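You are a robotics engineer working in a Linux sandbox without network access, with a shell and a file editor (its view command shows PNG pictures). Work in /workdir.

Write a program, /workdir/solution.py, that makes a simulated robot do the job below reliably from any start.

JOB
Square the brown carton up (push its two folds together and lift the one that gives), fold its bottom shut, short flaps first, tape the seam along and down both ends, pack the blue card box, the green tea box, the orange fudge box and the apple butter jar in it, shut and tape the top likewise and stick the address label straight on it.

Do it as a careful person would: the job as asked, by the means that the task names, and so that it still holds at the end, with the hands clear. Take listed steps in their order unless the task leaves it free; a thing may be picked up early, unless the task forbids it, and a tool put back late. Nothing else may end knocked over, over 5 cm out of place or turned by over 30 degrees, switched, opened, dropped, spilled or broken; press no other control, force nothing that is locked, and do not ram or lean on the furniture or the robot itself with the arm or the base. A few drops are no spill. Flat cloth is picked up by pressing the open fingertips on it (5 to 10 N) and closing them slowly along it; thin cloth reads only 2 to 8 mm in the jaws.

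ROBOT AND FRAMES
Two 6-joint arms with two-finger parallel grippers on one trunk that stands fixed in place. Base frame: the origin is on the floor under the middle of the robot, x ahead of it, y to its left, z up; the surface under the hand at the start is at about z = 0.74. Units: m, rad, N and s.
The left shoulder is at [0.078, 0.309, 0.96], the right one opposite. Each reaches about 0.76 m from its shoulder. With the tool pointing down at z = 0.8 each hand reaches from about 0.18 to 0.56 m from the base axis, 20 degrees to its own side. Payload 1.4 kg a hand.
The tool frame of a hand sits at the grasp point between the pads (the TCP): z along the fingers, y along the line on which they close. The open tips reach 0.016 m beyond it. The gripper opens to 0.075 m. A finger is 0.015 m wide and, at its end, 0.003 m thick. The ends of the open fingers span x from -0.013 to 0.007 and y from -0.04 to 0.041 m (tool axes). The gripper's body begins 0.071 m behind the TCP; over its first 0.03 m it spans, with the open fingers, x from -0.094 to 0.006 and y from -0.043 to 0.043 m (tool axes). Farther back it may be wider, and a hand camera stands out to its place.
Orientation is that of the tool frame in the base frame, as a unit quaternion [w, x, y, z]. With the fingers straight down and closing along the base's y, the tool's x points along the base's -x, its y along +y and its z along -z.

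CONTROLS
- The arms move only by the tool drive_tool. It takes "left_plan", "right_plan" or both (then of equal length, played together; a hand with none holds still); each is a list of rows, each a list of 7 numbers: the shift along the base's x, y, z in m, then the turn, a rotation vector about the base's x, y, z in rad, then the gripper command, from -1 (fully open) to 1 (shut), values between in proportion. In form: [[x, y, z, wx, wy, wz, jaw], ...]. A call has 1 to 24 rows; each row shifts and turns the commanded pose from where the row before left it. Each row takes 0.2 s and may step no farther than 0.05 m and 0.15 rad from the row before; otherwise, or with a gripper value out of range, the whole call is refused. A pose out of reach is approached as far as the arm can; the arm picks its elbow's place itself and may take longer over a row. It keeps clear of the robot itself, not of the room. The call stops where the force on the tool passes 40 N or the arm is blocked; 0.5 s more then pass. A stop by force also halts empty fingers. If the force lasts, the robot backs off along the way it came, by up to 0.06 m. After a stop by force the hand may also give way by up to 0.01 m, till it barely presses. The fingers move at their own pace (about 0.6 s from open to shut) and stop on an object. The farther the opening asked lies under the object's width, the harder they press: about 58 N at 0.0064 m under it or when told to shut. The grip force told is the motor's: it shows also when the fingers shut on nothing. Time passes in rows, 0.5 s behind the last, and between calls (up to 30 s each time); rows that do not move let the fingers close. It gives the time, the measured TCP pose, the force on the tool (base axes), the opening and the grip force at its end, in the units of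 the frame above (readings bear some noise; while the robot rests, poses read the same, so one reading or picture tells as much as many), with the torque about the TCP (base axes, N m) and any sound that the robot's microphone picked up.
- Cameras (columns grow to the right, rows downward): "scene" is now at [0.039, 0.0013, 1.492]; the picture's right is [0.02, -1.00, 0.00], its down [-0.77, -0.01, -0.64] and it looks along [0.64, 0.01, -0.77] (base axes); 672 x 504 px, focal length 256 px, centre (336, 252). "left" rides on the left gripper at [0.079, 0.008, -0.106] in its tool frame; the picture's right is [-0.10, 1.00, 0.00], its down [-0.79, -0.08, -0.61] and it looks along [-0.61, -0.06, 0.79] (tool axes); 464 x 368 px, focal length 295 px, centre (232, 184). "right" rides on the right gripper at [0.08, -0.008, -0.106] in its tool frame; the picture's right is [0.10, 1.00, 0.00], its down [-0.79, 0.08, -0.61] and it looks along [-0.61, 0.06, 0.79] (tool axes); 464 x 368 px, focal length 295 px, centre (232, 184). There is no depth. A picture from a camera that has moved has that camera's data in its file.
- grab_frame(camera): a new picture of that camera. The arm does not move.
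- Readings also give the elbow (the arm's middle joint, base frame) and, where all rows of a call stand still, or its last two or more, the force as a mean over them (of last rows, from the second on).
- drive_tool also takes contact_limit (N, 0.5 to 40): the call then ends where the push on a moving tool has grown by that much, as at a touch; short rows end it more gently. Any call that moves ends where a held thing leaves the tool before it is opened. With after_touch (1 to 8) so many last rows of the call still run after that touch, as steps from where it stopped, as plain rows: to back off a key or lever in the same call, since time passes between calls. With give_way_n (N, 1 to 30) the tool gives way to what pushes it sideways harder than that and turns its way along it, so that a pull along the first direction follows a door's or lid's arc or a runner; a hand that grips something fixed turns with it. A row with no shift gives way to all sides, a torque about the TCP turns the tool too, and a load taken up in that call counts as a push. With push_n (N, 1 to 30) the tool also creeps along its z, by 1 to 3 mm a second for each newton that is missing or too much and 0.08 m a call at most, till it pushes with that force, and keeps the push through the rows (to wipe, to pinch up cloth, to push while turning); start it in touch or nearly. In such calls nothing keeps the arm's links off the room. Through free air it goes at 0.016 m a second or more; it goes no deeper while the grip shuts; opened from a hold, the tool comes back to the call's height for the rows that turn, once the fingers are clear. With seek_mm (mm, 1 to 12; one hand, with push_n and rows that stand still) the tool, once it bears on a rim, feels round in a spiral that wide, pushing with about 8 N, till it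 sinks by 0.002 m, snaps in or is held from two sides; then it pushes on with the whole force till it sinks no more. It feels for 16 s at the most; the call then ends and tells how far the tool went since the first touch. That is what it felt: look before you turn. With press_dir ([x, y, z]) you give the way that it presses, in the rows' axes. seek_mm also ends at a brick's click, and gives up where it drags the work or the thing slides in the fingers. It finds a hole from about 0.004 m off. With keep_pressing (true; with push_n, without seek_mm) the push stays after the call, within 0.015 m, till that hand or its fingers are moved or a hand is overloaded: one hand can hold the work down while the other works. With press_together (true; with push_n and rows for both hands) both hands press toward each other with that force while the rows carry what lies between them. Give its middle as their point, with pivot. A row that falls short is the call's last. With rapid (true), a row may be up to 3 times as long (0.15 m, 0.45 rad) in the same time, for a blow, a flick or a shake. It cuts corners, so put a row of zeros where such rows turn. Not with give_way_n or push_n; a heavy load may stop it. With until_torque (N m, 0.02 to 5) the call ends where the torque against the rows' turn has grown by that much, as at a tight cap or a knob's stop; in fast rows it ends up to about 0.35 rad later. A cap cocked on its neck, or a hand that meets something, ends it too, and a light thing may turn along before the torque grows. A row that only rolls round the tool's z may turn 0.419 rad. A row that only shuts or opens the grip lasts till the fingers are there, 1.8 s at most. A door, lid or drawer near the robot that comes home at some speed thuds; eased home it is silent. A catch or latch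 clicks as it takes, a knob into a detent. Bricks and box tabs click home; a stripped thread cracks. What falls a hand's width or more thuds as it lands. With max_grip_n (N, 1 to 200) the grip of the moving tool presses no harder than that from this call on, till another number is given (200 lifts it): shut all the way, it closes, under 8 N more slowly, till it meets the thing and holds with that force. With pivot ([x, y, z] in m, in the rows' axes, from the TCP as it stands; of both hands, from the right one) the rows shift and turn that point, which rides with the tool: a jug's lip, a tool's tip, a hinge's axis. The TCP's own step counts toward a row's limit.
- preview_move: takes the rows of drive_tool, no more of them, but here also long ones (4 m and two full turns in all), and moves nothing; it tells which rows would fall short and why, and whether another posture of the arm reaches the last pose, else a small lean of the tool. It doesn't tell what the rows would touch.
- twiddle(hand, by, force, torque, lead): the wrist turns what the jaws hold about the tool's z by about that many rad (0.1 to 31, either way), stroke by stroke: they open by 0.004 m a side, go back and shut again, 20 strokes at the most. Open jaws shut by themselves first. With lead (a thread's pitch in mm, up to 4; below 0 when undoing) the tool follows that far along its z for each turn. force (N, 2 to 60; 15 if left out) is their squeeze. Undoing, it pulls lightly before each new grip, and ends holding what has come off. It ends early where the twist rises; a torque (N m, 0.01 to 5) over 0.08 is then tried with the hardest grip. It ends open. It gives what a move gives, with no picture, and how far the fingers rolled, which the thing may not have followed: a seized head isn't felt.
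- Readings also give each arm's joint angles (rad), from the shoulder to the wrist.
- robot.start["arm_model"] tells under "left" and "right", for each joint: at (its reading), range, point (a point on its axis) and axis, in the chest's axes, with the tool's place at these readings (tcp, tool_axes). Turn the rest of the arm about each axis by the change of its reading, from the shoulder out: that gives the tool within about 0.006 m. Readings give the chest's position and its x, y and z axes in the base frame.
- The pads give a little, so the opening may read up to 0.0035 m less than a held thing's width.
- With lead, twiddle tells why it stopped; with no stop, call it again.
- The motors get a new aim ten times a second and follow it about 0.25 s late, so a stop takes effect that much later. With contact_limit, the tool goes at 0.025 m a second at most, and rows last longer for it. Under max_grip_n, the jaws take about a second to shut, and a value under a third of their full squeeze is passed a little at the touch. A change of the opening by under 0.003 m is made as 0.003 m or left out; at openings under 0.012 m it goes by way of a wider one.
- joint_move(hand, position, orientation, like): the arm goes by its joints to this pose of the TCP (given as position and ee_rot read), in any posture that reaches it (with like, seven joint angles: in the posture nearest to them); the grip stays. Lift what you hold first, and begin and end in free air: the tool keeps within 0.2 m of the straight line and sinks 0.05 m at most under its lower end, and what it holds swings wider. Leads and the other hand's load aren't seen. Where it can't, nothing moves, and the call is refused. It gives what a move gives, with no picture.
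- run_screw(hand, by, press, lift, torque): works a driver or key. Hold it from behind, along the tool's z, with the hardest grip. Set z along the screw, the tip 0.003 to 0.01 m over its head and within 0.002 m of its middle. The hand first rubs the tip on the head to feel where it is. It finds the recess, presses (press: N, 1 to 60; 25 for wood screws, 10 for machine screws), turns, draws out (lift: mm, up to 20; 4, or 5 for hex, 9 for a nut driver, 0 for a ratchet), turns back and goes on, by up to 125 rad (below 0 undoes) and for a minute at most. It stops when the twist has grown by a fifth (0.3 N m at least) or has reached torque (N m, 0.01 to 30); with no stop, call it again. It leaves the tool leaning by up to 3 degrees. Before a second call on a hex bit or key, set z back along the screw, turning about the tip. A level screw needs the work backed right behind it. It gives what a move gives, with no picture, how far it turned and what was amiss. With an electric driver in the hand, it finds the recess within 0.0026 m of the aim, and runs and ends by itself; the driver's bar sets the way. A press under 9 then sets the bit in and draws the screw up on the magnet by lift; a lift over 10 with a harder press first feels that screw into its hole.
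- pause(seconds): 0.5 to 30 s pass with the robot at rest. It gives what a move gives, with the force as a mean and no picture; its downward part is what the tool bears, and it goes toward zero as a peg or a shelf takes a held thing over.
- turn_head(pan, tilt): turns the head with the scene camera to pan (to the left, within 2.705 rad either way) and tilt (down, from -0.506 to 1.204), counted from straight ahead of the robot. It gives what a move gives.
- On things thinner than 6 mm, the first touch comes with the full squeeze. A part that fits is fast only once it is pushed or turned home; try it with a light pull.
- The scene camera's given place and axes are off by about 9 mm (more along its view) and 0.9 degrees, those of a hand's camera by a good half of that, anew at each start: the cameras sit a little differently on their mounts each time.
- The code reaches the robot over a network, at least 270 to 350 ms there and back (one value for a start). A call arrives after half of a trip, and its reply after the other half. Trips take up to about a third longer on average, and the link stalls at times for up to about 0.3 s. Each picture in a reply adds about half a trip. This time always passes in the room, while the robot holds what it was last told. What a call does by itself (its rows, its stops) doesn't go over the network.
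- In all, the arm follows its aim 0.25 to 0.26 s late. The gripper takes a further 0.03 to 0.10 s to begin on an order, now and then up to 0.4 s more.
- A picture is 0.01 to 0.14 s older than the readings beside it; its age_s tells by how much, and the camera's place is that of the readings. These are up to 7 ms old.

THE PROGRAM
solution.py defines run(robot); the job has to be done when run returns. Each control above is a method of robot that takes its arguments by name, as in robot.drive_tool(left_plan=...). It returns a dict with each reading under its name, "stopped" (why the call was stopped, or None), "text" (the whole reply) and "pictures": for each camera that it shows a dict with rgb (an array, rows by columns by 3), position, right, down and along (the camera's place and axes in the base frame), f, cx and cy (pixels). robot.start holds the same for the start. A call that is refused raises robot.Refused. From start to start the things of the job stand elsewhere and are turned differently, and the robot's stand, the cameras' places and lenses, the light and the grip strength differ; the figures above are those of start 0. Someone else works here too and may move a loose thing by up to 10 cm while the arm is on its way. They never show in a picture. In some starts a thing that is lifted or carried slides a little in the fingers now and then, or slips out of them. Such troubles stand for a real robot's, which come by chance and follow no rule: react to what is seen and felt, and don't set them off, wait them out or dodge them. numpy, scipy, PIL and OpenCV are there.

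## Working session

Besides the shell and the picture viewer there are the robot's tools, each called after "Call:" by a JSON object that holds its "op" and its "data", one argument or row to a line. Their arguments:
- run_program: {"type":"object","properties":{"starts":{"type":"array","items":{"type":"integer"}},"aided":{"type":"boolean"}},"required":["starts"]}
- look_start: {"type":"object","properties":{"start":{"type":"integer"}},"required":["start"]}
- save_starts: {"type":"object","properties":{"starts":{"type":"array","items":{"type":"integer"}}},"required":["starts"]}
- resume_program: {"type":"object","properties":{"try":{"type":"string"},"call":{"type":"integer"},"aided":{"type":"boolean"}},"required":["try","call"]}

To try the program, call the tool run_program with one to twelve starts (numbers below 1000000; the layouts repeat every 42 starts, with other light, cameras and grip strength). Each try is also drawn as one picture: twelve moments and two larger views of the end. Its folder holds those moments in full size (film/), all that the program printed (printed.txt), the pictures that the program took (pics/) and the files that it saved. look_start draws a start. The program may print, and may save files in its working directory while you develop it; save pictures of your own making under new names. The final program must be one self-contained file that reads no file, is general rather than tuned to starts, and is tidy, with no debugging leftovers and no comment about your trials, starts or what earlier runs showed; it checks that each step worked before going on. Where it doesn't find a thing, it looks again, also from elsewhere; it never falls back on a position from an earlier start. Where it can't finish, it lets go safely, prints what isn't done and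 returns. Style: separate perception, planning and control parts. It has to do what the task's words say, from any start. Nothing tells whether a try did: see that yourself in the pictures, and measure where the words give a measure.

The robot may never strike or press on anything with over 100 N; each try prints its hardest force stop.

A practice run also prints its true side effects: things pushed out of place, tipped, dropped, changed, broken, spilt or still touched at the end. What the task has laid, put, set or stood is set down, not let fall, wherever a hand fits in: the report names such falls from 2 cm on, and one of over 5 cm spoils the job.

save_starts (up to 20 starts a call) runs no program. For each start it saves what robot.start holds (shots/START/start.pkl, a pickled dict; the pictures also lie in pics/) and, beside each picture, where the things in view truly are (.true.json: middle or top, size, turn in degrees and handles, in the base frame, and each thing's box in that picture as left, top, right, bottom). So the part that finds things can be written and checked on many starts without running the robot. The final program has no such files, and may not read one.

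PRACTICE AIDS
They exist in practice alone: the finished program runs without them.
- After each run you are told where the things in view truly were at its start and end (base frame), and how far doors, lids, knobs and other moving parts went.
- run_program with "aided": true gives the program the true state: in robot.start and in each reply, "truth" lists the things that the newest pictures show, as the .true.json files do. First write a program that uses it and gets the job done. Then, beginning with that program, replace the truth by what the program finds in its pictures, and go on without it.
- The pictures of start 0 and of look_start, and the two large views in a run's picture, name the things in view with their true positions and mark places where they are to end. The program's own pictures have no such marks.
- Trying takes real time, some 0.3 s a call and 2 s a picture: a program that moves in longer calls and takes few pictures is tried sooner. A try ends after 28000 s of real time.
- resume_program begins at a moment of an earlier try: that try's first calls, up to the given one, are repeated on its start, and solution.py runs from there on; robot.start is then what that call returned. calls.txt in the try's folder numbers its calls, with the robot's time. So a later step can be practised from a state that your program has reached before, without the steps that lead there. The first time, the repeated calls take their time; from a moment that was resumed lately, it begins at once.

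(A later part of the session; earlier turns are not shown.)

```bash
cd /workdir; cat > /tmp/e1.py <<'EOF'
from ed import *
sub('30',"return V(0) if self.round else np.arange(-90, 91, step)","return V(0, -45, 45) if self.round else np.arange(-90, 91, step)")
sub('50',"def by_either_hand(planner):","""def is_feasible(planner, *arguments):
    try:
        planner(*arguments)
    except Setback:
        return False
    return True


def by_either_hand(planner):""")
between('65',"def plan_clearing(good, scene, needed):","    options = around(good, np.arange(0.23",'''def plan_fetching(good, scene, carton):
    """The move of a good to the stage when the carton stands open for it. The other goods can make way."""
    room = scene.room(scene.carton, scene.gun, *scene.goods.values()).holding(*carton.boxes())
    options = around(good, *stage(scene.table).T[:2], good.yaw + good.turns(30), (np.inf, np.inf, 120))
    return cheapest(options, lambda target: by_either_hand(lambda arm: plan_move(arm, good, target, room)), 1)[1]


def plan_clearing(good, scene, needed, carton):
    """The nearest place for a good that is out of the way and from which it can be fetched, and the move there."""
    room = scene.room(good)

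    def clearing(target, margin):
        resting(scene.table, target.points(), margin / 3)
        if room.space(target.points()).min() < margin + 0.005 or in_the_way(target, needed, margin):
            raise Setback(f'there is no place for the {good.name}')
        return (by_either_hand(lambda arm: plan_move(arm, good, target, room))
                + Plan(cost=plan_fetching(target, scene, carton).cost / 2))
''')
between('80','        """Move the goods that stand where space is needed."""',"    def push_leaflet",'''        """Move the goods that stand where space is needed or where the hands will not get at them later."""
        scene, goods, carton = self.scene, self.scene.goods, self.places.upright
        for name in sorted(goods, key=lambda name: -goods[name].y):
            good = goods[name]
            if good not in but and (in_the_way(good, needed) or not is_feasible(plan_fetching, good, scene, carton)):
                self.park()
                good = goods[name] = self.eye.thing(good)
                self.move(good, *plan_clearing(good, scene, needed, carton))

''')
sub('t_places.py',"if in_the_way(g,P.needed): S.goods[g.name],pl=plan_clearing(g,S,P.needed);","if in_the_way(g,P.needed) or not is_feasible(plan_fetching,g,S,P.upright): out+='' if in_the_way(g,P.needed) else '*'; S.goods[g.name],pl=plan_clearing(g,S,P.needed,P.upright);")
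sub('t_places.py',"plan_clearing(o,S,stage(S.table))","plan_clearing(o,S,stage(S.table),P.upright)")
EOF
PYTHONPATH=/workdir python /tmp/e1.py && python build.py e_job.py ORACLE=False TRIES=4; export OMP_NUM_THREADS=1; (E='[0,0,0,-5,2,3]' timeout 570 python t_places.py 38 0 12 $(seq 24 29) 1 2 3 4 5 7 8 9 10 11 13 14 15 > /tmp/a0 & E='[0,0,0,-5,2,3]' timeout 570 python t_places.py 20 18 $(seq 30 37) 39 40 41 16 17 19 21 22 23 > /tmp/a12; wait); cat /tmp/a0 /tmp/a12 | cut -c1-3,68-200
```

```text
38     g1 q2 60 -58  20 clear bL* !! {'there is no place for the apple butter jar': 689, 'the right hand has no reach for the move': 391
 0 tay q4 g2 63 -61  20 clear bL pack BGOA 19s
12     q3 g2 60 -63  20 clear gLaLbR pack bGOA 15s
24 tay q6 g2 58 -61  20 clear aL pack bGOA 15s
25      g1 q2 58 -56  30 clear  pack bGOA 14s
26     q2 g2 60 -63  20 clear gLaL pack BGOA 22s
27      g1 q4 55 -58  20 clear oL pack B(o)(a)GOA 17s
28     g1 q3 60 -51  30 clear aL pack bGOA 15s
29      g1 q4 50 -53  40 clear aL pack bGOA 16s
 1      g1 q2 58 -58  20 clear aL pack bGOA 15s
 2 tay g1 q4 58 -61  20 clear  pack BGOA 15s
 3     q6 g2 60 -61  20 clear gLbL pack BgOA 19s
 4     q5 g2 60 -58  20 clear aL pack bGOA 15s
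 5     g1 q2 63 -53  30 clear  pack BGOA 15s
 7     g1 q2 58 -58  20 clear aL pack BGOA 15s
 8      q6 g2 58 -61  20 clear bLaLgL pack BGOA 18s
 9      g1 q2 55 -61  20 clear aL pack BgOA 15s
10 tay q7 g2 55 -71  10 clear gLaLbL pack (g)(a)BGOA 21s
11      g1 q2 55 -61  20 clear aL pack bGOA 15s
13 tay q6 g2 55 -71  10 clear gLoLaRbL pack BGOA 21s
14      g1 q6 60 -61  20 clear  pack bGOA 19s
15     q5 g2 60 -61  20 clear bLaL pack bGOA 15s
20     g1 q2 60 -61  20 clear bLaR pack BGOA 18s
18     q2 g2 60 -63  20 clear oLgLbLaR pack BGOA 31s
30     g1 q2 60 -53  30 clear oL pack BGOA 15s
31      g1 q3 55 -56  30 clear  pack bGOA 15s
32     q2 g2 63 -53  30 clear aRbL pack BGOA 16s
33     g1 q2 58 -61  20 clear aLoL pack bGOA 16s
34     g1 q6 58 -56  30 clear aL pack bGOA 18s
35      g1 q2 60 -53  30 clear aL pack BGOA 16s
36      g1 q4 55 -53  40 clear aLbL pack bGOA 51s
37     q2 g2 58 -63  20 clear bRaL pack bGOa 16s
39     g1 q3 55 -56  20 clear aL pack BGOA 15s
40      g1 q6 60 -61  20 clear aL pack bGOA 21s
41     q6 g2 55 -71  10 clear gLoRbL pack bGOA 27s
16     g1 q3 60 -58  20 clear aL pack bGOA 16s
17      q7 g2 53 -66  10 clear  pack BGOA 43s
19 tay g1 q4 58 -61  20 clear aR pack (g)(a)BGOA 17s
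21      g1 q3 48 -63  10 clear aLbL pack BGOa 17s
22      g1 q2 60 -53  30 clear  pack BGOA 15s
23     q5 g2 53 -71  10 clear gLoLbL pack (g)(a)BGOA 19s
```

```bash
cd /workdir; cat > t_jar.py <<'EOF'
from t_places import *
import os
E=eval(os.environ.get('E','[0]*6')); C=Calibration(); u=np.r_[np.radians(E)/C.ZEROS,0,0,0]
for a in ARMS: a.errors=C.errors(a,np.r_[[0]*6,u,u])
S=scene(38); g=S.goods['apple butter jar']; room=S.room(g)
for arm in ARMS:
    V_=choices(range(0,360,15),(30,45,55,65,-30,-45,-55),(0,)); spin,lean,left=V_
    p=grasping(arm,g.frame,good_grasp(g,spin,lean,left),.072,.07,0)
    m=p.aims()[1].min(-1); ok=np.flatnonzero(m>.02); cl=room.clearance(arm,p[ok].joints()[0],.072).min(-1)
    for i in np.argsort(-cl)[:6]: print(arm.name,(V_[0,ok[i],0]+g.yaw).round(),V_[1,ok[i],0],m[ok[i]].round(2),(cl[i]*1000).round())
EOF
E='[0,0,0,-5,2,3]' python t_jar.py; python t_jar.py
```

```text
left -11.0 55.0 0.15 -10.0
left 4.0 65.0 0.23 -11.0
left -11.0 65.0 0.44 -11.0
left -26.0 55.0 0.21 -15.0
left -41.0 55.0 0.15 -16.0
left -41.0 65.0 0.44 -21.0
right 19.0 55.0 0.31 9.0
right 4.0 55.0 0.2 9.0
right 34.0 55.0 0.29 8.0
right 49.0 55.0 0.15 7.0
right -11.0 65.0 0.23 -11.0
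right 4.0 65.0 0.48 -11.0
left 4.0 55.0 0.1 9.0
left -11.0 55.0 0.3 -10.0
left 4.0 65.0 0.38 -11.0
left -11.0 65.0 0.6 -11.0
left -56.0 55.0 0.15 -14.0
left -26.0 55.0 0.38 -15.0
right 34.0 45.0 0.08 21.0
right 19.0 45.0 0.09 15.0
right 4.0 55.0 0.35 9.0
right 19.0 55.0 0.47 9.0
right 34.0 55.0 0.47 8.0
right 49.0 55.0 0.33 7.0
```

```bash
cd /workdir; cat > /tmp/e1.py <<'EOF'
from ed import *
sub('60',"leans = (0, 15, 30, 45, -15, -30, -45)","leans = (0, 15, 30, 45, 55, -15, -30, -45)")
EOF
PYTHONPATH=/workdir python /tmp/e1.py && python build.py e_job.py ORACLE=False TRIES=4; export OMP_NUM_THREADS=1; E='[0,0,0,-5,2,3]' timeout 570 python t_places.py 38 | cut -c1-200; python -m pyflakes solution.py 2>/dev/null | head; cat src/hook.py | sed -n 1,70p
```

```text
38  L759,179 c2 46 -17   0 | 42 -11  38 | 47 -13  10 | 47 -13  34      g1 q2 60 -58  20 clear bL*aR pack BGOA 18s
import pickle,base64,zlib,time,io,traceback
np.set_printoptions(precision=1,suppress=True,linewidth=200)
CHECK=None; STOP=None; ORACLE=True; TRIES=1; TILT=''; PEEK=''; FINE=''; FIX=''
class Dev:
    def __init__(s,robot):
        s.robot=robot; s.start=robot.start; s.Refused=robot.Refused; s.n=CHECK[1] if CHECK else 0; s.log=[]; s.calls=[]; s.last=dict(robot.start); s.truth={}; s.note=''; s.checks={}; s.job=None
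    def __getattr__(s,name):
        def f(**k):
            r=getattr(s.robot,name)(**k); s.n+=1; s.last.update(r)
            if 'out of reach' in r.get('text',''): print([l[:400] for l in r['text'].split('\n') if 'reach' in l])
            if r.get('truth'): s.truth={t['name']:t for t in r['truth']}
            s.calls.append((s.n,name,{a:b for a,b in r.items() if a not in('pictures','truth','text')},s.note))
            if name=='grab_frame':
                d={a:b for a,b in s.last.items() if a not in('pictures','arm_model','text')}; p=dict(r['pictures'][k['camera']])
                p['rgb']=cv2.imencode('.png',p['rgb'])[1]; d.update(pic=p,camera=k['camera'],n=s.n,note=s.note)
                if s.job: d['state']=dumps(dict(scene=s.job.eye.scene,unknowns=s.job.eye.calibration.unknowns,errors=[a.errors for a in ARMS],key=s.job.driver.key))
                s.log.append(d)
            return r
        return f
    def save(s):
        pickle.dump(s.log,open('log.pkl','wb')); pickle.dump(s.calls,open('calls.pkl','wb')); pickle.dump(s.checks,open('checks.pkl','wb'))
def dumps(obj):
    class P(pickle.Pickler):
        def persistent_id(s,o):
            if isinstance(o,Arm): return o.name.upper()
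            if isinstance(o,Dev): return 'ROBOT'
            if isinstance(o,type) and globals().get(o.__name__) is o and o.__module__==Arm.__module__: return o.__name__
    f=io.BytesIO(); P(f).dump(obj); return zlib.compress(f.getvalue())
def loads(blob):
    class U(pickle.Unpickler):
        def persistent_load(s,k): return globals()[k]
    return U(io.BytesIO(zlib.decompress(blob))).load()
def true_carton(T,like):
    sides=['back','right','front','left'] if like.tail_shut else ['front','right','back','left']; lead,tail=('top','bottom') if like.tail_shut else ('bottom','top')
    now=lambda k:T.get('brown carton '+k,{}).get('now'); ch={}
    if now('left wall') is not None: sh=now('left wall')
    elif now('back wall') is not None: sh=180-now('back wall')
    elif now('right wall') is not None: sh=now('right wall')
    else: sh=like.shear if not like.tail_shut else 90
    ch['shear']=180-sh if like.tail_shut else sh
    for k,s in zip(('near','right','far','left'),sides):
        if now(f'{s} {lead} flap') is not None: ch[k]=now(f'{s} {lead} flap')
    best=None
    for standing in(False,True):
        c=replace(like,standing=standing,**ch); o=replace(c,x=0,y=0,yaw=0); P=o.panels(); A=[];B=[]
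        for i,s in enumerate(sides):
            hinge=P[4+i,:2].mean(0); wall=P[i]; ax=wall[3]-wall[0]; ax=ax/length(ax); top=wall[2:].mean(0)
            for k,p in((f'{s} {lead} flap',hinge),(f'{s} {tail} flap',top-ax*(.101-.004*(i%2))),(f'{s} wall',top-ax*.0505)):
                t=T.get('brown carton '+k)
                if t: A.append(p); B.append(t['pivot'] if 'flap' in k else t['centre'])
        w=P[sides.index('front')]; ax=(w[3]-w[0])/length(w[3]-w[0]); mid=w[2:].mean(0)-ax*.0505; u=(w[1]-w[0])/length(w[1]-w[0]); I=T.get('brown carton inside')
        if 'brown carton' in T: A.append(mid); B.append(T['brown carton']['centre'])
        if len(A)<4 and I:
            p=mid+.0817*np.cross(ax,u)+.045*ax*(-1 if like.tail_shut else 1); yaw=like.yaw+wrapped(I['yaw']+90-like.yaw,180)
            for k in(-.1,.1): A.append(p+V(0,k,0)); B.append(I['top']+Rz(yaw)@V(0,k,0))
        elif len(A)==1:
            yaw=like.yaw+wrapped(T['brown carton']['yaw']+90-like.yaw,180); A=[mid+V(0,k,0) for k in(-.1,.1)]; B=[B[0]+Rz(yaw)@V(0,k,0) for k in(-.1,.1)]
        if len(A)<2: return None,9
        A,B=np.array(A),np.array(B); r=least_squares(lambda q:(Frame.level(*q,0).place(A)-B).ravel(),[like.x,like.y,like.yaw],x_scale=[1,1,300]); e=np.abs(r.fun).max()
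        if best is None or e<best[1]: best=replace(c,x=r.x[0],y=r.x[1],yaw=r.x[2]),e
        if standing and len(A)>3:
            R=Rotation.align_vectors(B-B.mean(0),A-A.mean(0))[0].as_matrix(); foot=B.mean(0)+R@(V(-.083,0,TABLE_Z)-A.mean(0)); global TILT
            TILT='ypr %d,%d,%d'%tuple(Rotation.from_matrix(R).as_euler('ZYX',degrees=True))+' foot %d,%d,%d'%tuple((foot-TABLE_Z*UP)*1000)
    return best
def true_thing(T,like):
    if isinstance(like,Good) and like.name in T: t=T[like.name]; return replace(like,x=t['centre'][0],y=t['centre'][1],yaw=0 if like.round else t['yaw'])
    if isinstance(like,Gun) and 'red tape gun' in T: t=T['red tape gun']; c=V(*t['centre'])+Rz(t['yaw'])@V(.1405,-.0495,0); return Gun(c[0],c[1],t['yaw'])
    if isinstance(like,Feeder) and 'address label' in T: t=T['address label']; c=V(*t['centre'])+Rz(t['yaw']+90)@V(.026,0,0); return Feeder(c[0],c[1],t['yaw']+90)
def brief(c): return '%.0f %.0f %.0f'%(c.x*1000,c.y*1000,c.yaw)+(' %s s%.0f [%.0f %.0f %.0f %.0f]'%('up' if c.standing else 'ly',c.shear,c.near,c.right,c.far,c.left) if isinstance(c,Carton) else '')
def diff(a,b): return 'none' if a is None else '%.0f,%.0f,%.0f'%((a.x-b.x)*1000,(a.y-b.y)*1000,wrapped(a.yaw-b.yaw,180))
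```

Call:
{"op": "run_program", "data": {
  "starts": [66,67,68,69,70,71,72,73,74,75,76,77],
  "aided": true
}}

```text
start 66: the program ran to its end; ended at 830 s after 427 calls; force stops 0; side effects: none; picture: runs/100_start66/film.png
truly, at the start (base frame, m): brown carton middle [0.42, -0.17, 0.742], turned -90.0 degrees; blue card box middle [0.334, 0.072, 0.75], turned -39.0 degrees; brown carton inside top [0.375, -0.17, 0.823], turned -90.0 degrees; green tea box middle [0.315, 0.173, 0.759], turned 1.0 degrees; orange fudge box middle [0.431, 0.177, 0.755], turned -104.0 degrees; apple butter jar middle [0.546, -0.022, 0.764], turned 84.0 degrees; address label middle [0.565, 0.09, 0.815], turned -90.0 degrees; brown carton left bottom flap middle [0.333, -0.14, 0.748], turned to 0.0 degrees (shut 90.0, open 0.0); brown carton front bottom flap middle [0.329, -0.17, 0.742], turned to 0.0 degrees (shut 90.0, open 0.0); brown carton left wall middle [0.42, -0.14, 0.748], turned to 2.0 degrees (shut 90.0, open 0.0); brown carton back bottom flap middle [0.329, -0.33, 0.751], turned to 0.0 degrees (shut 90.0, open 0.0); brown carton back wall middle [0.42, -0.33, 0.751], turned to 178.0 degrees (shut 90.0, open 0.0); brown carton left top flap middle [0.507, -0.14, 0.748], turned to 0.0 degrees (shut 90.0, open 0.0); brown carton front top flap middle [0.511, -0.17, 0.742], turned to 0.0 degrees (shut 90.0, open 0.0); brown carton back top flap middle [0.511, -0.33, 0.751], turned to 0.0 degrees (shut 90.0, open 0.0); label feeder middle [0.591, 0.09, 0.777], turned -90.0 degrees
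truly, at the end (base frame, m): brown carton middle [0.364, -0.181, 0.871], turned -55.0 degrees; blue card box middle [0.334, 0.072, 0.75], turned -39.0 degrees; brown carton inside top [0.431, -0.134, 0.916], turned -55.0 degrees; green tea box middle [0.315, 0.173, 0.759], turned 1.0 degrees; orange fudge box middle [0.431, 0.177, 0.755], turned -104.0 degrees; apple butter jar middle [0.527, 0.217, 0.764], turned 83.0 degrees; address label middle [0.565, 0.09, 0.815], turned -90.0 degrees
truly, parts that move: brown carton left bottom flap turns from 90 (shut) to 0 (open) degrees: 0 at the start, 0 to 113.2 on the way, 90 at the end; brown carton front bottom flap turns from 90 (shut) to 0 (open) degrees: 0 at the start, -0.1 to 90.6 on the way, 90.2 at the end; brown carton left wall turns from 90 (shut) to 0 (open) degrees: 2 at the start, 2 to 135 on the way, 90.5 at the end; brown carton back bottom flap turns from 90 (shut) to 0 (open) degrees: 0 at the start, -2.2 to 90.3 on the way, 90.3 at the end; brown carton back wall turns from 90 (shut) to 0 (open) degrees: 178 at the start, 45 to 178 on the way, 89.5 at the end; brown carton left top flap turns from 90 (shut) to 0 (open) degrees: 0 at the start, 0 to 0 on the way, -0 at the end; brown carton front top flap turns from 90 (shut) to 0 (open) degrees: 0 at the start, -1.5 to 2.1 on the way, 0.5 at the end; brown carton back top flap turns from 90 (shut) to 0 (open) degrees: 0 at the start, -0.5 to 3.1 on the way, 0.8 at the end
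@394 Trying to tape the bottom: stopped in row 1 (right hand): the held thing left the tool; the commanded pose is now the measured one.
@407 Trying to tape the bottom: not seen.
@416 Trying to tape the bottom: not seen.
@425 Trying to tape the bottom: not seen.
@427 Not done: tape the bottom; lay it on its side; stand it upright; pack the blue card box; pack the green tea box; pack the orange fudge box; pack the apple butter jar; fold the top shut; tape the top; stick the label on; put the tape gun back.

start 67: the program ran to its end; ended at 1815 s after 903 calls; force stops 0; side effects: parcel label is still touched; picture: runs/100_start67/film.png
truly, at the start (base frame, m): brown carton middle [0.352, -0.074, 0.742], turned -88.0 degrees; blue card box middle [0.256, 0.182, 0.75], turned 141.0 degrees; brown carton inside top [0.307, -0.076, 0.823], turned -88.0 degrees; green tea box middle [0.35, 0.316, 0.759], turned -76.0 degrees; orange fudge box middle [0.366, 0.184, 0.755], turned -71.0 degrees; apple butter jar middle [0.45, 0.119, 0.764], turned 153.0 degrees; address label middle [0.466, 0.241, 0.815], turned -98.0 degrees; brown carton left bottom flap middle [0.264, -0.047, 0.748], turned to 0.0 degrees (shut 90.0, open 0.0); brown carton front bottom flap middle [0.261, -0.077, 0.742], turned to 0.0 degrees (shut 90.0, open 0.0); brown carton left wall middle [0.351, -0.044, 0.748], turned to 2.0 degrees (shut 90.0, open 0.0); brown carton back bottom flap middle [0.265, -0.237, 0.751], turned to 0.0 degrees (shut 90.0, open 0.0); brown carton left top flap middle [0.439, -0.042, 0.748], turned to 0.0 degrees (shut 90.0, open 0.0); brown carton front top flap middle [0.443, -0.072, 0.742], turned to 0.0 degrees (shut 90.0, open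 0.0); brown carton back wall middle [0.356, -0.234, 0.751], turned to 178.0 degrees (shut 90.0, open 0.0); label feeder middle [0.491, 0.237, 0.777], turned -98.0 degrees; brown carton back top flap middle [0.448, -0.232, 0.751], turned to 0.0 degrees (shut 90.0, open 0.0)
truly, at the end (base frame, m): brown carton middle [0.521, -0.038, 0.792], turned -54.0 degrees; apple butter jar middle [0.482, -0.064, 0.791], turned -45.0 degrees; address label middle [0.092, 0.613, 0.994], turned 95.0 degrees
truly, parts that move: brown carton left bottom flap turns from 90 (shut) to 0 (open) degrees: 0 at the start, 0 to 112 on the way, 89.7 at the end; brown carton front bottom flap turns from 90 (shut) to 0 (open) degrees: 0 at the start, -1.8 to 90.6 on the way, 90 at the end; brown carton left wall turns from 90 (shut) to 0 (open) degrees: 2 at the start, 2 to 135 on the way, 88.9 at the end; brown carton back bottom flap turns from 90 (shut) to 0 (open) degrees: 0 at the start, -2.2 to 90.3 on the way, 90 at the end; brown carton left top flap turns from 90 (shut) to 0 (open) degrees: 0 at the start, -2.2 to 106.6 on the way, 90 at the end; brown carton front top flap turns from 90 (shut) to 0 (open) degrees: 0 at the start, -2.1 to 90.3 on the way, 90.3 at the end; brown carton back wall turns from 90 (shut) to 0 (open) degrees: 178 at the start, 45 to 178 on the way, 91.1 at the end; brown carton back top flap turns from 90 (shut) to 0 (open) degrees: 0 at the start, -1.5 to 90.4 on the way, 90.2 at the end
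@509 Trying to pack the green tea box: the green tea box is not in the jaws.
@561 Trying to pack the orange fudge box: moved.
@870 Trying to stick the label on: the label has stayed on the feeder.
@881 Trying to stick the label on: not seen.
@890 Trying to stick the label on: not seen.
@901 Trying to stick the label on: not seen.
@903 Not done: stick the label on; put the tape gun back.

start 68: the program ran to its end; ended at 1041 s after 530 calls; force stops 0; side effects: care carton is still touched; picture: runs/100_start68/film.png
truly, at the start (base frame, m): blue card box middle [0.6, 0.081, 0.75], turned 91.0 degrees; brown carton inside top [0.398, -0.258, 0.823], turned -79.0 degrees; green tea box middle [0.477, 0.039, 0.759], turned -143.0 degrees; orange fudge box middle [0.57, 0.213, 0.755], turned -106.0 degrees; apple butter jar middle [0.539, -0.073, 0.764], turned -97.0 degrees; address label middle [0.701, 0.07, 0.815], turned -64.0 degrees; brown carton left bottom flap middle [0.35, -0.237, 0.748], turned to 0.0 degrees (shut 90.0, open 0.0); brown carton front bottom flap middle [0.352, -0.267, 0.742], turned to 0.0 degrees (shut 90.0, open 0.0); brown carton left wall middle [0.436, -0.22, 0.748], turned to 2.0 degrees (shut 90.0, open 0.0); brown carton back bottom flap middle [0.382, -0.424, 0.751], turned to 0.0 degrees (shut 90.0, open 0.0); brown carton left top flap middle [0.522, -0.204, 0.748], turned to 0.0 degrees (shut 90.0, open 0.0); brown carton back wall middle [0.472, -0.407, 0.751], turned to 178.0 degrees (shut 90.0, open 0.0); brown carton front top flap middle [0.532, -0.233, 0.742], turned to 0.0 degrees (shut 90.0, open 0.0); brown carton back top flap middle [0.561, -0.39, 0.751], turned to 0.0 degrees (shut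 90.0, open 0.0)
truly, at the end (base frame, m): blue card box middle [0.6, 0.081, 0.75], turned 91.0 degrees; brown carton inside top [0.243, -0.019, 0.895], turned -86.0 degrees; green tea box middle [0.468, 0.123, 0.759], turned -143.0 degrees; orange fudge box middle [0.57, 0.213, 0.755], turned -106.0 degrees; apple butter jar middle [0.378, 0.161, 0.764], turned -143.0 degrees; address label middle [0.701, 0.07, 0.815], turned -64.0 degrees
truly, parts that move: brown carton left bottom flap turns from 90 (shut) to 0 (open) degrees: 0 at the start, 0 to 114.3 on the way, 88 at the end; brown carton front bottom flap turns from 90 (shut) to 0 (open) degrees: 0 at the start, 0 to 91.2 on the way, 46.1 at the end; brown carton left wall turns from 90 (shut) to 0 (open) degrees: 2 at the start, 2 to 135 on the way, 89.9 at the end; brown carton back bottom flap turns from 90 (shut) to 0 (open) degrees: 0 at the start, -2.1 to 90.3 on the way, 52.9 at the end; brown carton left top flap turns from 90 (shut) to 0 (open) degrees: 0 at the start, -0.4 to 1.2 on the way, -0.4 at the end; brown carton back wall turns from 90 (shut) to 0 (open) degrees: 178 at the start, 45 to 178 on the way, 89.2 at the end; brown carton front top flap turns from 90 (shut) to 0 (open) degrees: 0 at the start, -1.8 to 2.4 on the way, 1.3 at the end; brown carton back top flap turns from 90 (shut) to 0 (open) degrees: 0 at the start, 0 to 4.1 on the way, 1.9 at the end
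@463 Trying to tape the bottom: the tape has not stuck all the way.
@481 Trying to tape the bottom: not seen.
@503 Trying to tape the bottom: not seen.
@525 Trying to tape the bottom: not seen.
@530 Not done: tape the bottom; lay it on its side; stand it upright; pack the blue card box; pack the green tea box; pack the orange fudge box; pack the apple butter jar; fold the top shut; tape the top; stick the label on; put the tape gun back.

start 69: the program ran to its end; ended at 1136 s after 563 calls; force stops 0; side effects: none; picture: runs/100_start69/film.png
truly, at the start (base frame, m): brown carton middle [0.38, -0.141, 0.742], turned -115.0 degrees; blue card box middle [0.282, 0.284, 0.75], turned 146.0 degrees; brown carton inside top [0.339, -0.122, 0.823], turned -115.0 degrees; green tea box middle [0.407, 0.249, 0.759], turned -149.0 degrees; orange fudge box middle [0.36, 0.108, 0.755], turned 156.0 degrees; apple butter jar middle [0.255, 0.062, 0.764], turned 111.0 degrees; address label middle [0.522, 0.12, 0.815], turned -87.0 degrees; brown carton left bottom flap middle [0.313, -0.077, 0.748], turned to 0.0 degrees (shut 90.0, open 0.0); brown carton front bottom flap middle [0.297, -0.103, 0.742], turned to 0.0 degrees (shut 90.0, open 0.0); brown carton left wall middle [0.392, -0.113, 0.748], turned to 2.0 degrees (shut 90.0, open 0.0); brown carton back bottom flap middle [0.23, -0.248, 0.751], turned to 0.0 degrees (shut 90.0, open 0.0); brown carton left top flap middle [0.472, -0.15, 0.748], turned to 0.0 degrees (shut 90.0, open 0.0); brown carton back wall middle [0.313, -0.286, 0.751], turned to 178.0 degrees (shut 90.0, open 0.0); brown carton front top flap middle [0.463, -0.179, 0.742], turned to 0.0 degrees (shut 90.0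, open 0.0); brown carton back top flap middle [0.397, -0.324, 0.751], turned to 0.0 degrees (shut 90.0, open 0.0); label feeder middle [0.548, 0.122, 0.777], turned -87.0 degrees
truly, at the end (base frame, m): brown carton middle [0.236, -0.068, 0.871], turned -52.0 degrees; blue card box middle [0.282, 0.284, 0.75], turned 146.0 degrees; green tea box middle [0.407, 0.249, 0.759], turned -149.0 degrees; orange fudge box middle [0.33, 0.144, 0.755], turned 112.0 degrees; apple butter jar middle [0.216, 0.106, 0.764], turned 104.0 degrees; address label middle [0.522, 0.12, 0.815], turned -87.0 degrees
truly, parts that move: brown carton left bottom flap turns from 90 (shut) to 0 (open) degrees: 0 at the start, 0 to 113 on the way, 87.4 at the end; brown carton front bottom flap turns from 90 (shut) to 0 (open) degrees: 0 at the start, -3.3 to 91.1 on the way, 53.1 at the end; brown carton left wall turns from 90 (shut) to 0 (open) degrees: 2 at the start, 2 to 135 on the way, 90 at the end; brown carton back bottom flap turns from 90 (shut) to 0 (open) degrees: 0 at the start, -2.4 to 90.3 on the way, 52.6 at the end; brown carton left top flap turns from 90 (shut) to 0 (open) degrees: 0 at the start, 0 to 0.7 on the way, 0.7 at the end; brown carton back wall turns from 90 (shut) to 0 (open) degrees: 178 at the start, 45 to 178 on the way, 90 at the end; brown carton front top flap turns from 90 (shut) to 0 (open) degrees: 0 at the start, -2.1 to 2.5 on the way, 0.6 at the end; brown carton back top flap turns from 90 (shut) to 0 (open) degrees: 0 at the start, -1.1 to 5.1 on the way, 0.7 at the end
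@51 ["right hand out of reach, approached as far as the arm can: row 10 (row 10: the arm would meet the robot's body; short by 0.002 m and 0.087 rad)"]
@51 Trying to find the things: the right arm fell short.
@477 Trying to tape the bottom: the tape has not stuck all the way.
@494 Trying to tape the bottom: the far flap is not down.
@543 Trying to tape the bottom: the right hand has no room for the move.
@559 Trying to tape the bottom: the right hand has no room for the move.
@563 Not done: tape the bottom; lay it on its side; stand it upright; pack the blue card box; pack the green tea box; pack the orange fudge box; pack the apple butter jar; fold the top shut; tape the top; stick the label on; put the tape gun back.

start 70: the program ran to its end; ended at 1768 s after 877 calls; force stops 0; side effects: none; picture: runs/100_start70/film.png
truly, at the start (base frame, m): brown carton middle [0.401, -0.072, 0.742], turned -84.0 degrees; blue card box middle [0.303, 0.11, 0.75], turned -22.0 degrees; brown carton inside top [0.357, -0.077, 0.823], turned -84.0 degrees; green tea box middle [0.361, 0.309, 0.759], turned 104.0 degrees; orange fudge box middle [0.458, 0.247, 0.755], turned 17.0 degrees; apple butter jar middle [0.425, 0.099, 0.764], turned -135.0 degrees; address label middle [0.578, 0.158, 0.815], turned -97.0 degrees; brown carton left bottom flap middle [0.311, -0.052, 0.748], turned to 0.0 degrees (shut 90.0, open 0.0); brown carton front bottom flap middle [0.311, -0.082, 0.742], turned to 0.0 degrees (shut 90.0, open 0.0); brown carton left wall middle [0.398, -0.042, 0.748], turned to 2.0 degrees (shut 90.0, open 0.0); brown carton back bottom flap middle [0.328, -0.241, 0.751], turned to 0.0 degrees (shut 90.0, open 0.0); brown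 carton back wall middle [0.419, -0.231, 0.751], turned to 178.0 degrees (shut 90.0, open 0.0); brown carton left top flap middle [0.485, -0.033, 0.748], turned to 0.0 degrees (shut 90.0, open 0.0); brown carton front top flap middle [0.492, -0.062, 0.742], turned to 0.0 degrees (shut 90.0, open 0.0); brown carton back top flap middle [0.51, -0.221, 0.751], turned to 0.0 degrees (shut 90.0, open 0.0); label feeder middle [0.604, 0.154, 0.777], turned -97.0 degrees
truly, at the end (base frame, m): brown carton middle [0.533, -0.054, 0.792], turned -53.0 degrees; apple butter jar middle [0.494, -0.078, 0.791], turned 12.0 degrees; address label middle [0.44, -0.112, 0.845], turned -141.0 degrees
truly, parts that move: brown carton left bottom flap turns from 90 (shut) to 0 (open) degrees: 0 at the start, 0 to 113.2 on the way, 89.7 at the end; brown carton front bottom flap turns from 90 (shut) to 0 (open) degrees: 0 at the start, -0.5 to 91.2 on the way, 90 at the end; brown carton left wall turns from 90 (shut) to 0 (open) degrees: 2 at the start, 2 to 135 on the way, 89 at the end; brown carton back bottom flap turns from 90 (shut) to 0 (open) degrees: 0 at the start, -2.1 to 90.3 on the way, 90 at the end; brown carton back wall turns from 90 (shut) to 0 (open) degrees: 178 at the start, 45 to 178 on the way, 91 at the end; brown carton left top flap turns from 90 (shut) to 0 (open) degrees: 0 at the start, -1.7 to 106.7 on the way, 89.9 at the end; brown carton front top flap turns from 90 (shut) to 0 (open) degrees: 0 at the start, -3.9 to 90.3 on the way, 90.2 at the end; brown carton back top flap turns from 90 (shut) to 0 (open) degrees: 0 at the start, -1.5 to 90.6 on the way, 90.2 at the end
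@877 The carton is packed, taped and labelled.

start 71: the program ran to its end; ended at 1795 s after 898 calls; force stops 0; side effects: none; picture: runs/100_start71/film.png
truly, at the start (base frame, m): brown carton middle [0.287, -0.114, 0.742], turned -84.0 degrees; blue card box middle [0.266, 0.077, 0.75], turned 166.0 degrees; brown carton inside top [0.243, -0.119, 0.823], turned -84.0 degrees; green tea box middle [0.322, 0.191, 0.759], turned 52.0 degrees; orange fudge box middle [0.441, 0.203, 0.755], turned 70.0 degrees; apple butter jar middle [0.395, 0.066, 0.764], turned -46.0 degrees; address label middle [0.557, 0.141, 0.815], turned -62.0 degrees; brown carton back top flap middle [0.395, -0.263, 0.751], turned to 0.0 degrees (shut 90.0, open 0.0); brown carton front top flap middle [0.378, -0.104, 0.742], turned to 0.0 degrees (shut 90.0, open 0.0); brown carton back wall middle [0.304, -0.273, 0.751], turned to 178.0 degrees (shut 90.0, open 0.0); brown carton left top flap middle [0.371, -0.075, 0.748], turned to 0.0 degrees (shut 90.0, open 0.0); brown carton left wall middle [0.284, -0.084, 0.748], turned to 2.0 degrees (shut 90.0, open 0.0); brown carton back bottom flap middle [0.213, -0.283, 0.751], turned to 0.0 degrees (shut 90.0, open 0.0); brown carton front bottom flap middle [0.197, -0.124, 0.742], turned to 0.0 degrees (shut 90.0, open 0.0); brown carton left bottom flap middle [0.197, -0.093, 0.748], turned to 0.0 degrees (shut 90.0, open 0.0); red tape gun middle [0.361, -0.471, 0.769], turned 12.0 degrees
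truly, at the end (base frame, m): apple butter jar middle [0.49, -0.097, 0.791], turned 100.0 degrees; address label middle [0.437, -0.139, 0.845], turned -143.0 degrees; red tape gun middle [0.355, -0.468, 0.769], turned 15.0 degrees
truly, parts that move: brown carton back top flap turns from 90 (shut) to 0 (open) degrees: 0 at the start, -1.3 to 91 on the way, 90.2 at the end; brown carton front top flap turns from 90 (shut) to 0 (open) degrees: 0 at the start, -2.6 to 90.3 on the way, 90.2 at the end; brown carton back wall turns from 90 (shut) to 0 (open) degrees: 178 at the start, 45 to 178 on the way, 89.8 at the end; brown carton left top flap turns from 90 (shut) to 0 (open) degrees: 0 at the start, -2 to 106.7 on the way, 89.9 at the end; brown carton left wall turns from 90 (shut) to 0 (open) degrees: 2 at the start, 2 to 135 on the way, 90.2 at the end; brown carton back bottom flap turns from 90 (shut) to 0 (open) degrees: 0 at the start, -2.1 to 90.3 on the way, 90 at the end; brown carton front bottom flap turns from 90 (shut) to 0 (open) degrees: 0 at the start, -0.5 to 90.8 on the way, 90 at the end; brown carton left bottom flap turns from 90 (shut) to 0 (open) degrees: 0 at the start, 0 to 113.6 on the way, 89.7 at the end
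@569 Trying to pack the orange fudge box: stopped in row 8 (right hand): the held thing left the tool; the commanded pose is now the measured one.
@898 The carton is packed, taped and labelled.

start 72: the program ran to its end; ended at 1550 s after 795 calls; force stops 1, the hardest at 40 N; side effects: none; picture: runs/100_start72/film.png
truly, at the start (base frame, m): brown carton middle [0.37, -0.07, 0.742], turned -90.0 degrees; blue card box middle [0.256, 0.131, 0.75], turned 38.0 degrees; brown carton inside top [0.325, -0.07, 0.823], turned -90.0 degrees; green tea box middle [0.275, 0.235, 0.759], turned -4.0 degrees; orange fudge box middle [0.357, 0.11, 0.755], turned 105.0 degrees; apple butter jar middle [0.349, 0.323, 0.764], turned 160.0 degrees; address label middle [0.515, 0.19, 0.815], turned -90.0 degrees; brown carton left bottom flap middle [0.283, -0.04, 0.748], turned to 0.0 degrees (shut 90.0, open 0.0); brown carton front bottom flap middle [0.279, -0.07, 0.742], turned to 0.0 degrees (shut 90.0, open 0.0); brown carton left wall middle [0.37, -0.04, 0.748], turned to 2.0 degrees (shut 90.0, open 0.0); brown carton back bottom flap middle [0.279, -0.23, 0.751], turned to 0.0 degrees (shut 90.0, open 0.0); brown carton back wall middle [0.37, -0.23, 0.751], turned to 178.0 degrees (shut 90.0, open 0.0); brown carton left top flap middle [0.457, -0.04, 0.748], turned to 0.0 degrees (shut 90.0, open 0.0); brown carton front top flap middle [0.461, -0.07, 0.742], turned to 0.0 degrees (shut 90.0, open 0.0); label feeder middle [0.541, 0.19, 0.777], turned -90.0 degrees; brown carton back top flap middle [0.461, -0.23, 0.751], turned to 0.0 degrees (shut 90.0, open 0.0)
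truly, at the end (base frame, m): brown carton middle [0.495, 0.089, 0.792], turned -20.0 degrees; orange fudge box middle [0.458, -0.018, 0.8], turned -18.0 degrees; apple butter jar middle [0.481, 0.048, 0.791], turned -5.0 degrees; address label middle [0.515, 0.19, 0.815], turned -90.0 degrees; red tape gun middle [0.373, -0.641, 0.769], turned 42.0 degrees
truly, parts that move: brown carton left bottom flap turns from 90 (shut) to 0 (open) degrees: 0 at the start, 0 to 113.6 on the way, 89.7 at the end; brown carton front bottom flap turns from 90 (shut) to 0 (open) degrees: 0 at the start, -0.1 to 91.2 on the way, 90 at the end; brown carton left wall turns from 90 (shut) to 0 (open) degrees: 2 at the start, 2 to 135 on the way, 89.1 at the end; brown carton back bottom flap turns from 90 (shut) to 0 (open) degrees: 0 at the start, -2.2 to 90.3 on the way, 90 at the end; brown carton back wall turns from 90 (shut) to 0 (open) degrees: 178 at the start, 45 to 178 on the way, 90.9 at the end; brown carton left top flap turns from 90 (shut) to 0 (open) degrees: 0 at the start, -1.5 to 107.5 on the way, 64.3 at the end; brown carton front top flap turns from 90 (shut) to 0 (open) degrees: 0 at the start, -2.1 to 2.5 on the way, 1.5 at the end; brown carton back top flap turns from 90 (shut) to 0 (open) degrees: 0 at the start, -1.5 to 4.2 on the way, 1.5 at the end
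@501 Trying to pack the green tea box: the green tea box is not in the jaws.
@732 Trying to fold the top shut: stopped in row 1 (right hand): the force on the tool passed its limit at 40 N (the readings are from after the stop); the commanded pose is now the measured one.
@782 Trying to fold the top shut: the right hand met something.
@790 Trying to fold the top shut: the right hand has no reach for the move.
@793 Trying to fold the top shut: the right hand has no reach for the move.
@795 Not done: fold the top shut; tape the top; stick the label on; put the tape gun back.

start 73: the program ran to its end; ended at 761 s after 382 calls; force stops 0; side effects: tape gun is still touched; picture: runs/100_start73/film.png
truly, at the start (base frame, m): brown carton middle [0.384, -0.083, 0.742], turned -109.0 degrees; blue card box middle [0.245, 0.116, 0.75], turned -93.0 degrees; brown carton inside top [0.342, -0.068, 0.823], turned -109.0 degrees; green tea box middle [0.249, 0.26, 0.759], turned 87.0 degrees; orange fudge box middle [0.36, 0.219, 0.755], turned 34.0 degrees; apple butter jar middle [0.468, 0.109, 0.764], turned 90.0 degrees; address label middle [0.5, 0.246, 0.815], turned -110.0 degrees; label feeder middle [0.525, 0.237, 0.777], turned -110.0 degrees; brown carton left bottom flap middle [0.311, -0.026, 0.748], turned to 0.0 degrees (shut 90.0, open 0.0); brown carton front bottom flap middle [0.298, -0.053, 0.742], turned to 0.0 degrees (shut 90.0, open 0.0); brown carton left wall middle [0.394, -0.055, 0.748], turned to 2.0 degrees (shut 90.0, open 0.0); brown carton back bottom flap middle [0.245, -0.204, 0.751], turned to 0.0 degrees (shut 90.0, open 0.0); brown carton back wall middle [0.331, -0.234, 0.751], turned to 178.0 degrees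 (shut 90.0, open 0.0); brown carton left top flap middle [0.476, -0.083, 0.748], turned to 0.0 degrees (shut 90.0, open 0.0); brown carton front top flap middle [0.47, -0.113, 0.742], turned to 0.0 degrees (shut 90.0, open 0.0); brown carton back top flap middle [0.418, -0.264, 0.751], turned to 0.0 degrees (shut 90.0, open 0.0)
truly, at the end (base frame, m): brown carton middle [0.362, -0.161, 0.871], turned -54.0 degrees; blue card box middle [0.245, 0.116, 0.75], turned -93.0 degrees; green tea box middle [0.249, 0.26, 0.759], turned 87.0 degrees; orange fudge box middle [0.36, 0.219, 0.755], turned 34.0 degrees; apple butter jar middle [0.468, 0.109, 0.764], turned 90.0 degrees; address label middle [0.5, 0.246, 0.815], turned -110.0 degrees; red tape gun middle [0.064, -0.567, 1.009], turned 92.0 degrees
truly, parts that move: brown carton left bottom flap turns from 90 (shut) to 0 (open) degrees: 0 at the start, 0 to 113 on the way, 87.4 at the end; brown carton front bottom flap turns from 90 (shut) to 0 (open) degrees: 0 at the start, -0.1 to 90.6 on the way, 52.8 at the end; brown carton left wall turns from 90 (shut) to 0 (open) degrees: 2 at the start, 2 to 135 on the way, 89.9 at the end; brown carton back bottom flap turns from 90 (shut) to 0 (open) degrees: 0 at the start, -2 to 90.3 on the way, 53.1 at the end; brown carton back wall turns from 90 (shut) to 0 (open) degrees: 178 at the start, 45 to 178 on the way, 90.1 at the end; brown carton left top flap turns from 90 (shut) to 0 (open) degrees: 0 at the start, 0 to 0 on the way, -0 at the end; brown carton front top flap turns from 90 (shut) to 0 (open) degrees: 0 at the start, -0.5 to 1.7 on the way, 0.2 at the end; brown carton back top flap turns from 90 (shut) to 0 (open) degrees: 0 at the start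, -0.7 to 1.2 on the way, 0.6 at the end
@334 Trying to tape the bottom: the right hand has no reach for the move.
@341 Getting the right hand clear: the right hand met something.
@350 Trying to tape the bottom: not seen.
@355 Getting the right hand clear: the right hand met something.
@363 Trying to tape the bottom: not seen.
@368 Getting the right hand clear: the right hand met something.
@376 Trying to tape the bottom: not seen.
@381 Getting the right hand clear: the right hand met something.
@382 Not done: tape the bottom; lay it on its side; stand it upright; pack the blue card box; pack the green tea box; pack the orange fudge box; pack the apple butter jar; fold the top shut; tape the top; stick the label on; put the tape gun back.

start 74: the program ran to its end; ended at 1796 s after 904 calls; force stops 0; side effects: none; picture: runs/100_start74/film.png
truly, at the start (base frame, m): blue card box middle [0.362, -0.006, 0.75], turned 18.0 degrees; brown carton inside top [0.361, -0.199, 0.823], turned -66.0 degrees; green tea box middle [0.409, 0.138, 0.759], turned 170.0 degrees; orange fudge box middle [0.543, 0.221, 0.755], turned -158.0 degrees; apple butter jar middle [0.588, 0.018, 0.764], turned 121.0 degrees; address label middle [0.69, 0.046, 0.815], turned -111.0 degrees; brown carton left bottom flap middle [0.309, -0.189, 0.748], turned to 0.0 degrees (shut 90.0, open 0.0); brown carton front bottom flap middle [0.318, -0.218, 0.742], turned to 0.0 degrees (shut 90.0, open 0.0); brown carton left wall middle [0.389, -0.154, 0.748], turned to 2.0 degrees (shut 90.0, open 0.0); brown carton back bottom flap middle [0.382, -0.365, 0.751], turned to 0.0 degrees (shut 90.0, open 0.0); brown carton left top flap middle [0.469, -0.119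, 0.748], turned to 0.0 degrees (shut 90.0, open 0.0); brown carton back wall middle [0.466, -0.328, 0.751], turned to 178.0 degrees (shut 90.0, open 0.0); brown carton front top flap middle [0.485, -0.145, 0.742], turned to 0.0 degrees (shut 90.0, open 0.0); brown carton back top flap middle [0.549, -0.291, 0.751], turned to 0.0 degrees (shut 90.0, open 0.0)
truly, at the end (base frame, m): brown carton middle [0.527, -0.067, 0.792], turned -53.0 degrees; apple butter jar middle [0.487, -0.082, 0.791], turned -79.0 degrees; address label middle [0.434, -0.125, 0.845], turned -141.0 degrees
truly, parts that move: brown carton left bottom flap turns from 90 (shut) to 0 (open) degrees: 0 at the start, 0 to 113.6 on the way, 89.7 at the end; brown carton front bottom flap turns from 90 (shut) to 0 (open) degrees: 0 at the start, -0.1 to 90.9 on the way, 90 at the end; brown carton left wall turns from 90 (shut) to 0 (open) degrees: 2 at the start, 2 to 135 on the way, 88.9 at the end; brown carton back bottom flap turns from 90 (shut) to 0 (open) degrees: 0 at the start, -2.1 to 90.3 on the way, 90 at the end; brown carton left top flap turns from 90 (shut) to 0 (open) degrees: 0 at the start, -1.9 to 106.6 on the way, 89.9 at the end; brown carton back wall turns from 90 (shut) to 0 (open) degrees: 178 at the start, 45 to 178 on the way, 91.1 at the end; brown carton front top flap turns from 90 (shut) to 0 (open) degrees: 0 at the start, -2.1 to 90.3 on the way, 90.2 at the end; brown carton back top flap turns from 90 (shut) to 0 (open) degrees: 0 at the start, -1.5 to 90.8 on the way, 90.2 at the end
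@904 The carton is packed, taped and labelled.

start 75: the program ran to its end; ended at 959 s after 485 calls; force stops 0; side effects: none; picture: runs/100_start75/film.png
truly, at the start (base frame, m): brown carton middle [0.354, -0.166, 0.742], turned -87.0 degrees; blue card box middle [0.306, 0.072, 0.75], turned -5.0 degrees; brown carton inside top [0.31, -0.169, 0.823], turned -87.0 degrees; green tea box middle [0.337, 0.203, 0.759], turned 34.0 degrees; orange fudge box middle [0.543, -0.01, 0.755], turned -173.0 degrees; apple butter jar middle [0.41, 0.017, 0.764], turned -83.0 degrees; address label middle [0.471, 0.181, 0.815], turned -62.0 degrees; brown carton left wall middle [0.352, -0.136, 0.748], turned to 2.0 degrees (shut 90.0, open 0.0); brown carton left top flap middle [0.44, -0.131, 0.748], turned to 0.0 degrees (shut 90.0, open 0.0); brown carton left bottom flap middle [0.265, -0.142, 0.748], turned to 0.0 degrees (shut 90.0, open 0.0); brown carton front top flap middle [0.445, -0.161, 0.742], turned to 0.0 degrees (shut 90.0, open 0.0); brown carton front bottom flap middle [0.263, -0.172, 0.742], turned to 0.0 degrees (shut 90.0, open 0.0); brown carton back wall middle [0.364, -0.326, 0.751], turned to 178.0 degrees (shut 90.0, open 0.0); label feeder middle [0.494, 0.193, 0.777], turned -62.0 degrees; brown carton back top flap middle [0.455, -0.32, 0.751], turned to 0.0 degrees (shut 90.0, open 0.0); brown carton back bottom flap middle [0.273, -0.331, 0.751], turned to 0.0 degrees (shut 90.0, open 0.0)
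truly, at the end (base frame, m): brown carton middle [0.213, 0.06, 0.871], turned -64.0 degrees; green tea box middle [0.326, 0.258, 0.759], turned -14.0 degrees; orange fudge box middle [0.669, 0.202, 0.755], turned 140.0 degrees; apple butter jar middle [0.591, 0.099, 0.764], turned -83.0 degrees; address label middle [0.471, 0.181, 0.815], turned -62.0 degrees; brown carton left wall middle [0.236, 0.198, 0.871], turned to 91.2 degrees (shut 90.0, open 0.0)
truly, parts that move: brown carton left wall turns from 90 (shut) to 0 (open) degrees: 2 at the start, 2 to 135 on the way, 91.2 at the end; brown carton left top flap turns from 90 (shut) to 0 (open) degrees: 0 at the start, 0 to 1.3 on the way, 1.2 at the end; brown carton left bottom flap turns from 90 (shut) to 0 (open) degrees: 0 at the start, 0 to 112.9 on the way, 88.3 at the end; brown carton front top flap turns from 90 (shut) to 0 (open) degrees: 0 at the start, -2.1 to 1.8 on the way, 0 at the end; brown carton front bottom flap turns from 90 (shut) to 0 (open) degrees: 0 at the start, 0 to 91 on the way, 53 at the end; brown carton back wall turns from 90 (shut) to 0 (open) degrees: 178 at the start, 45 to 178 on the way, 88.8 at the end; brown carton back top flap turns from 90 (shut) to 0 (open) degrees: 0 at the start, -0.6 to 2.9 on the way, 1.4 at the end; brown carton back bottom flap turns from 90 (shut) to 0 (open) degrees: 0 at the start, -2.1 to 90.3 on the way, 52.9 at the end
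@434 Trying to tape the bottom: the tape has not stuck all the way.
@448 Trying to tape the bottom: the right hand has no reach for the move.
@464 Trying to tape the bottom: the right hand has no reach for the move.
@480 Trying to tape the bottom: the right hand has no reach for the move.
@485 Not done: tape the bottom; lay it on its side; stand it upright; pack the blue card box; pack the green tea box; pack the orange fudge box; pack the apple butter jar; fold the top shut; tape the top; stick the label on; put the tape gun back.

start 76: the program ran to its end; ended at 695 s after 232 calls; force stops 0; side effects: none; picture: runs/100_start76/film.png
truly, at the start (base frame, m): brown carton middle [0.401, -0.118, 0.742], turned -74.0 degrees; blue card box middle [0.315, 0.079, 0.75], turned -180.0 degrees; brown carton inside top [0.358, -0.131, 0.823], turned -74.0 degrees; green tea box middle [0.367, 0.178, 0.759], turned 150.0 degrees; orange fudge box middle [0.503, 0.196, 0.755], turned -178.0 degrees; apple butter jar middle [0.461, 0.069, 0.764], turned 171.0 degrees; address label middle [0.563, 0.088, 0.815], turned -97.0 degrees; brown carton front bottom flap middle [0.314, -0.144, 0.742], turned to 0.0 degrees (shut 90.0, open 0.0); brown carton left bottom flap middle [0.309, -0.114, 0.748], turned to 0.0 degrees (shut 90.0, open 0.0); brown carton back bottom flap middle [0.359, -0.297, 0.751], turned to 0.0 degrees (shut 90.0, open 0.0); brown carton left wall middle [0.393, -0.089, 0.748], turned to 2.0 degrees (shut 90.0, open 0.0); brown carton back wall middle [0.446, -0.271, 0.751], turned to 178.0 degrees (shut 90.0, open 0.0); brown carton front top flap middle [0.489, -0.092, 0.742], turned to 0.0 degrees (shut 90.0,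 open 0.0); brown carton left top flap middle [0.476, -0.064, 0.748], turned to 0.0 degrees (shut 90.0, open 0.0); brown carton back top flap middle [0.534, -0.245, 0.751], turned to 0.0 degrees (shut 90.0, open 0.0); label feeder middle [0.588, 0.085, 0.777], turned -97.0 degrees
truly, at the end (base frame, m): brown carton middle [0.401, -0.118, 0.742], turned -74.0 degrees; blue card box middle [0.315, 0.079, 0.75], turned -180.0 degrees; brown carton inside top [0.358, -0.131, 0.823], turned -74.0 degrees; green tea box middle [0.367, 0.178, 0.759], turned 150.0 degrees; orange fudge box middle [0.503, 0.196, 0.755], turned -178.0 degrees; apple butter jar middle [0.461, 0.069, 0.764], turned 171.0 degrees; address label middle [0.563, 0.088, 0.815], turned -97.0 degrees
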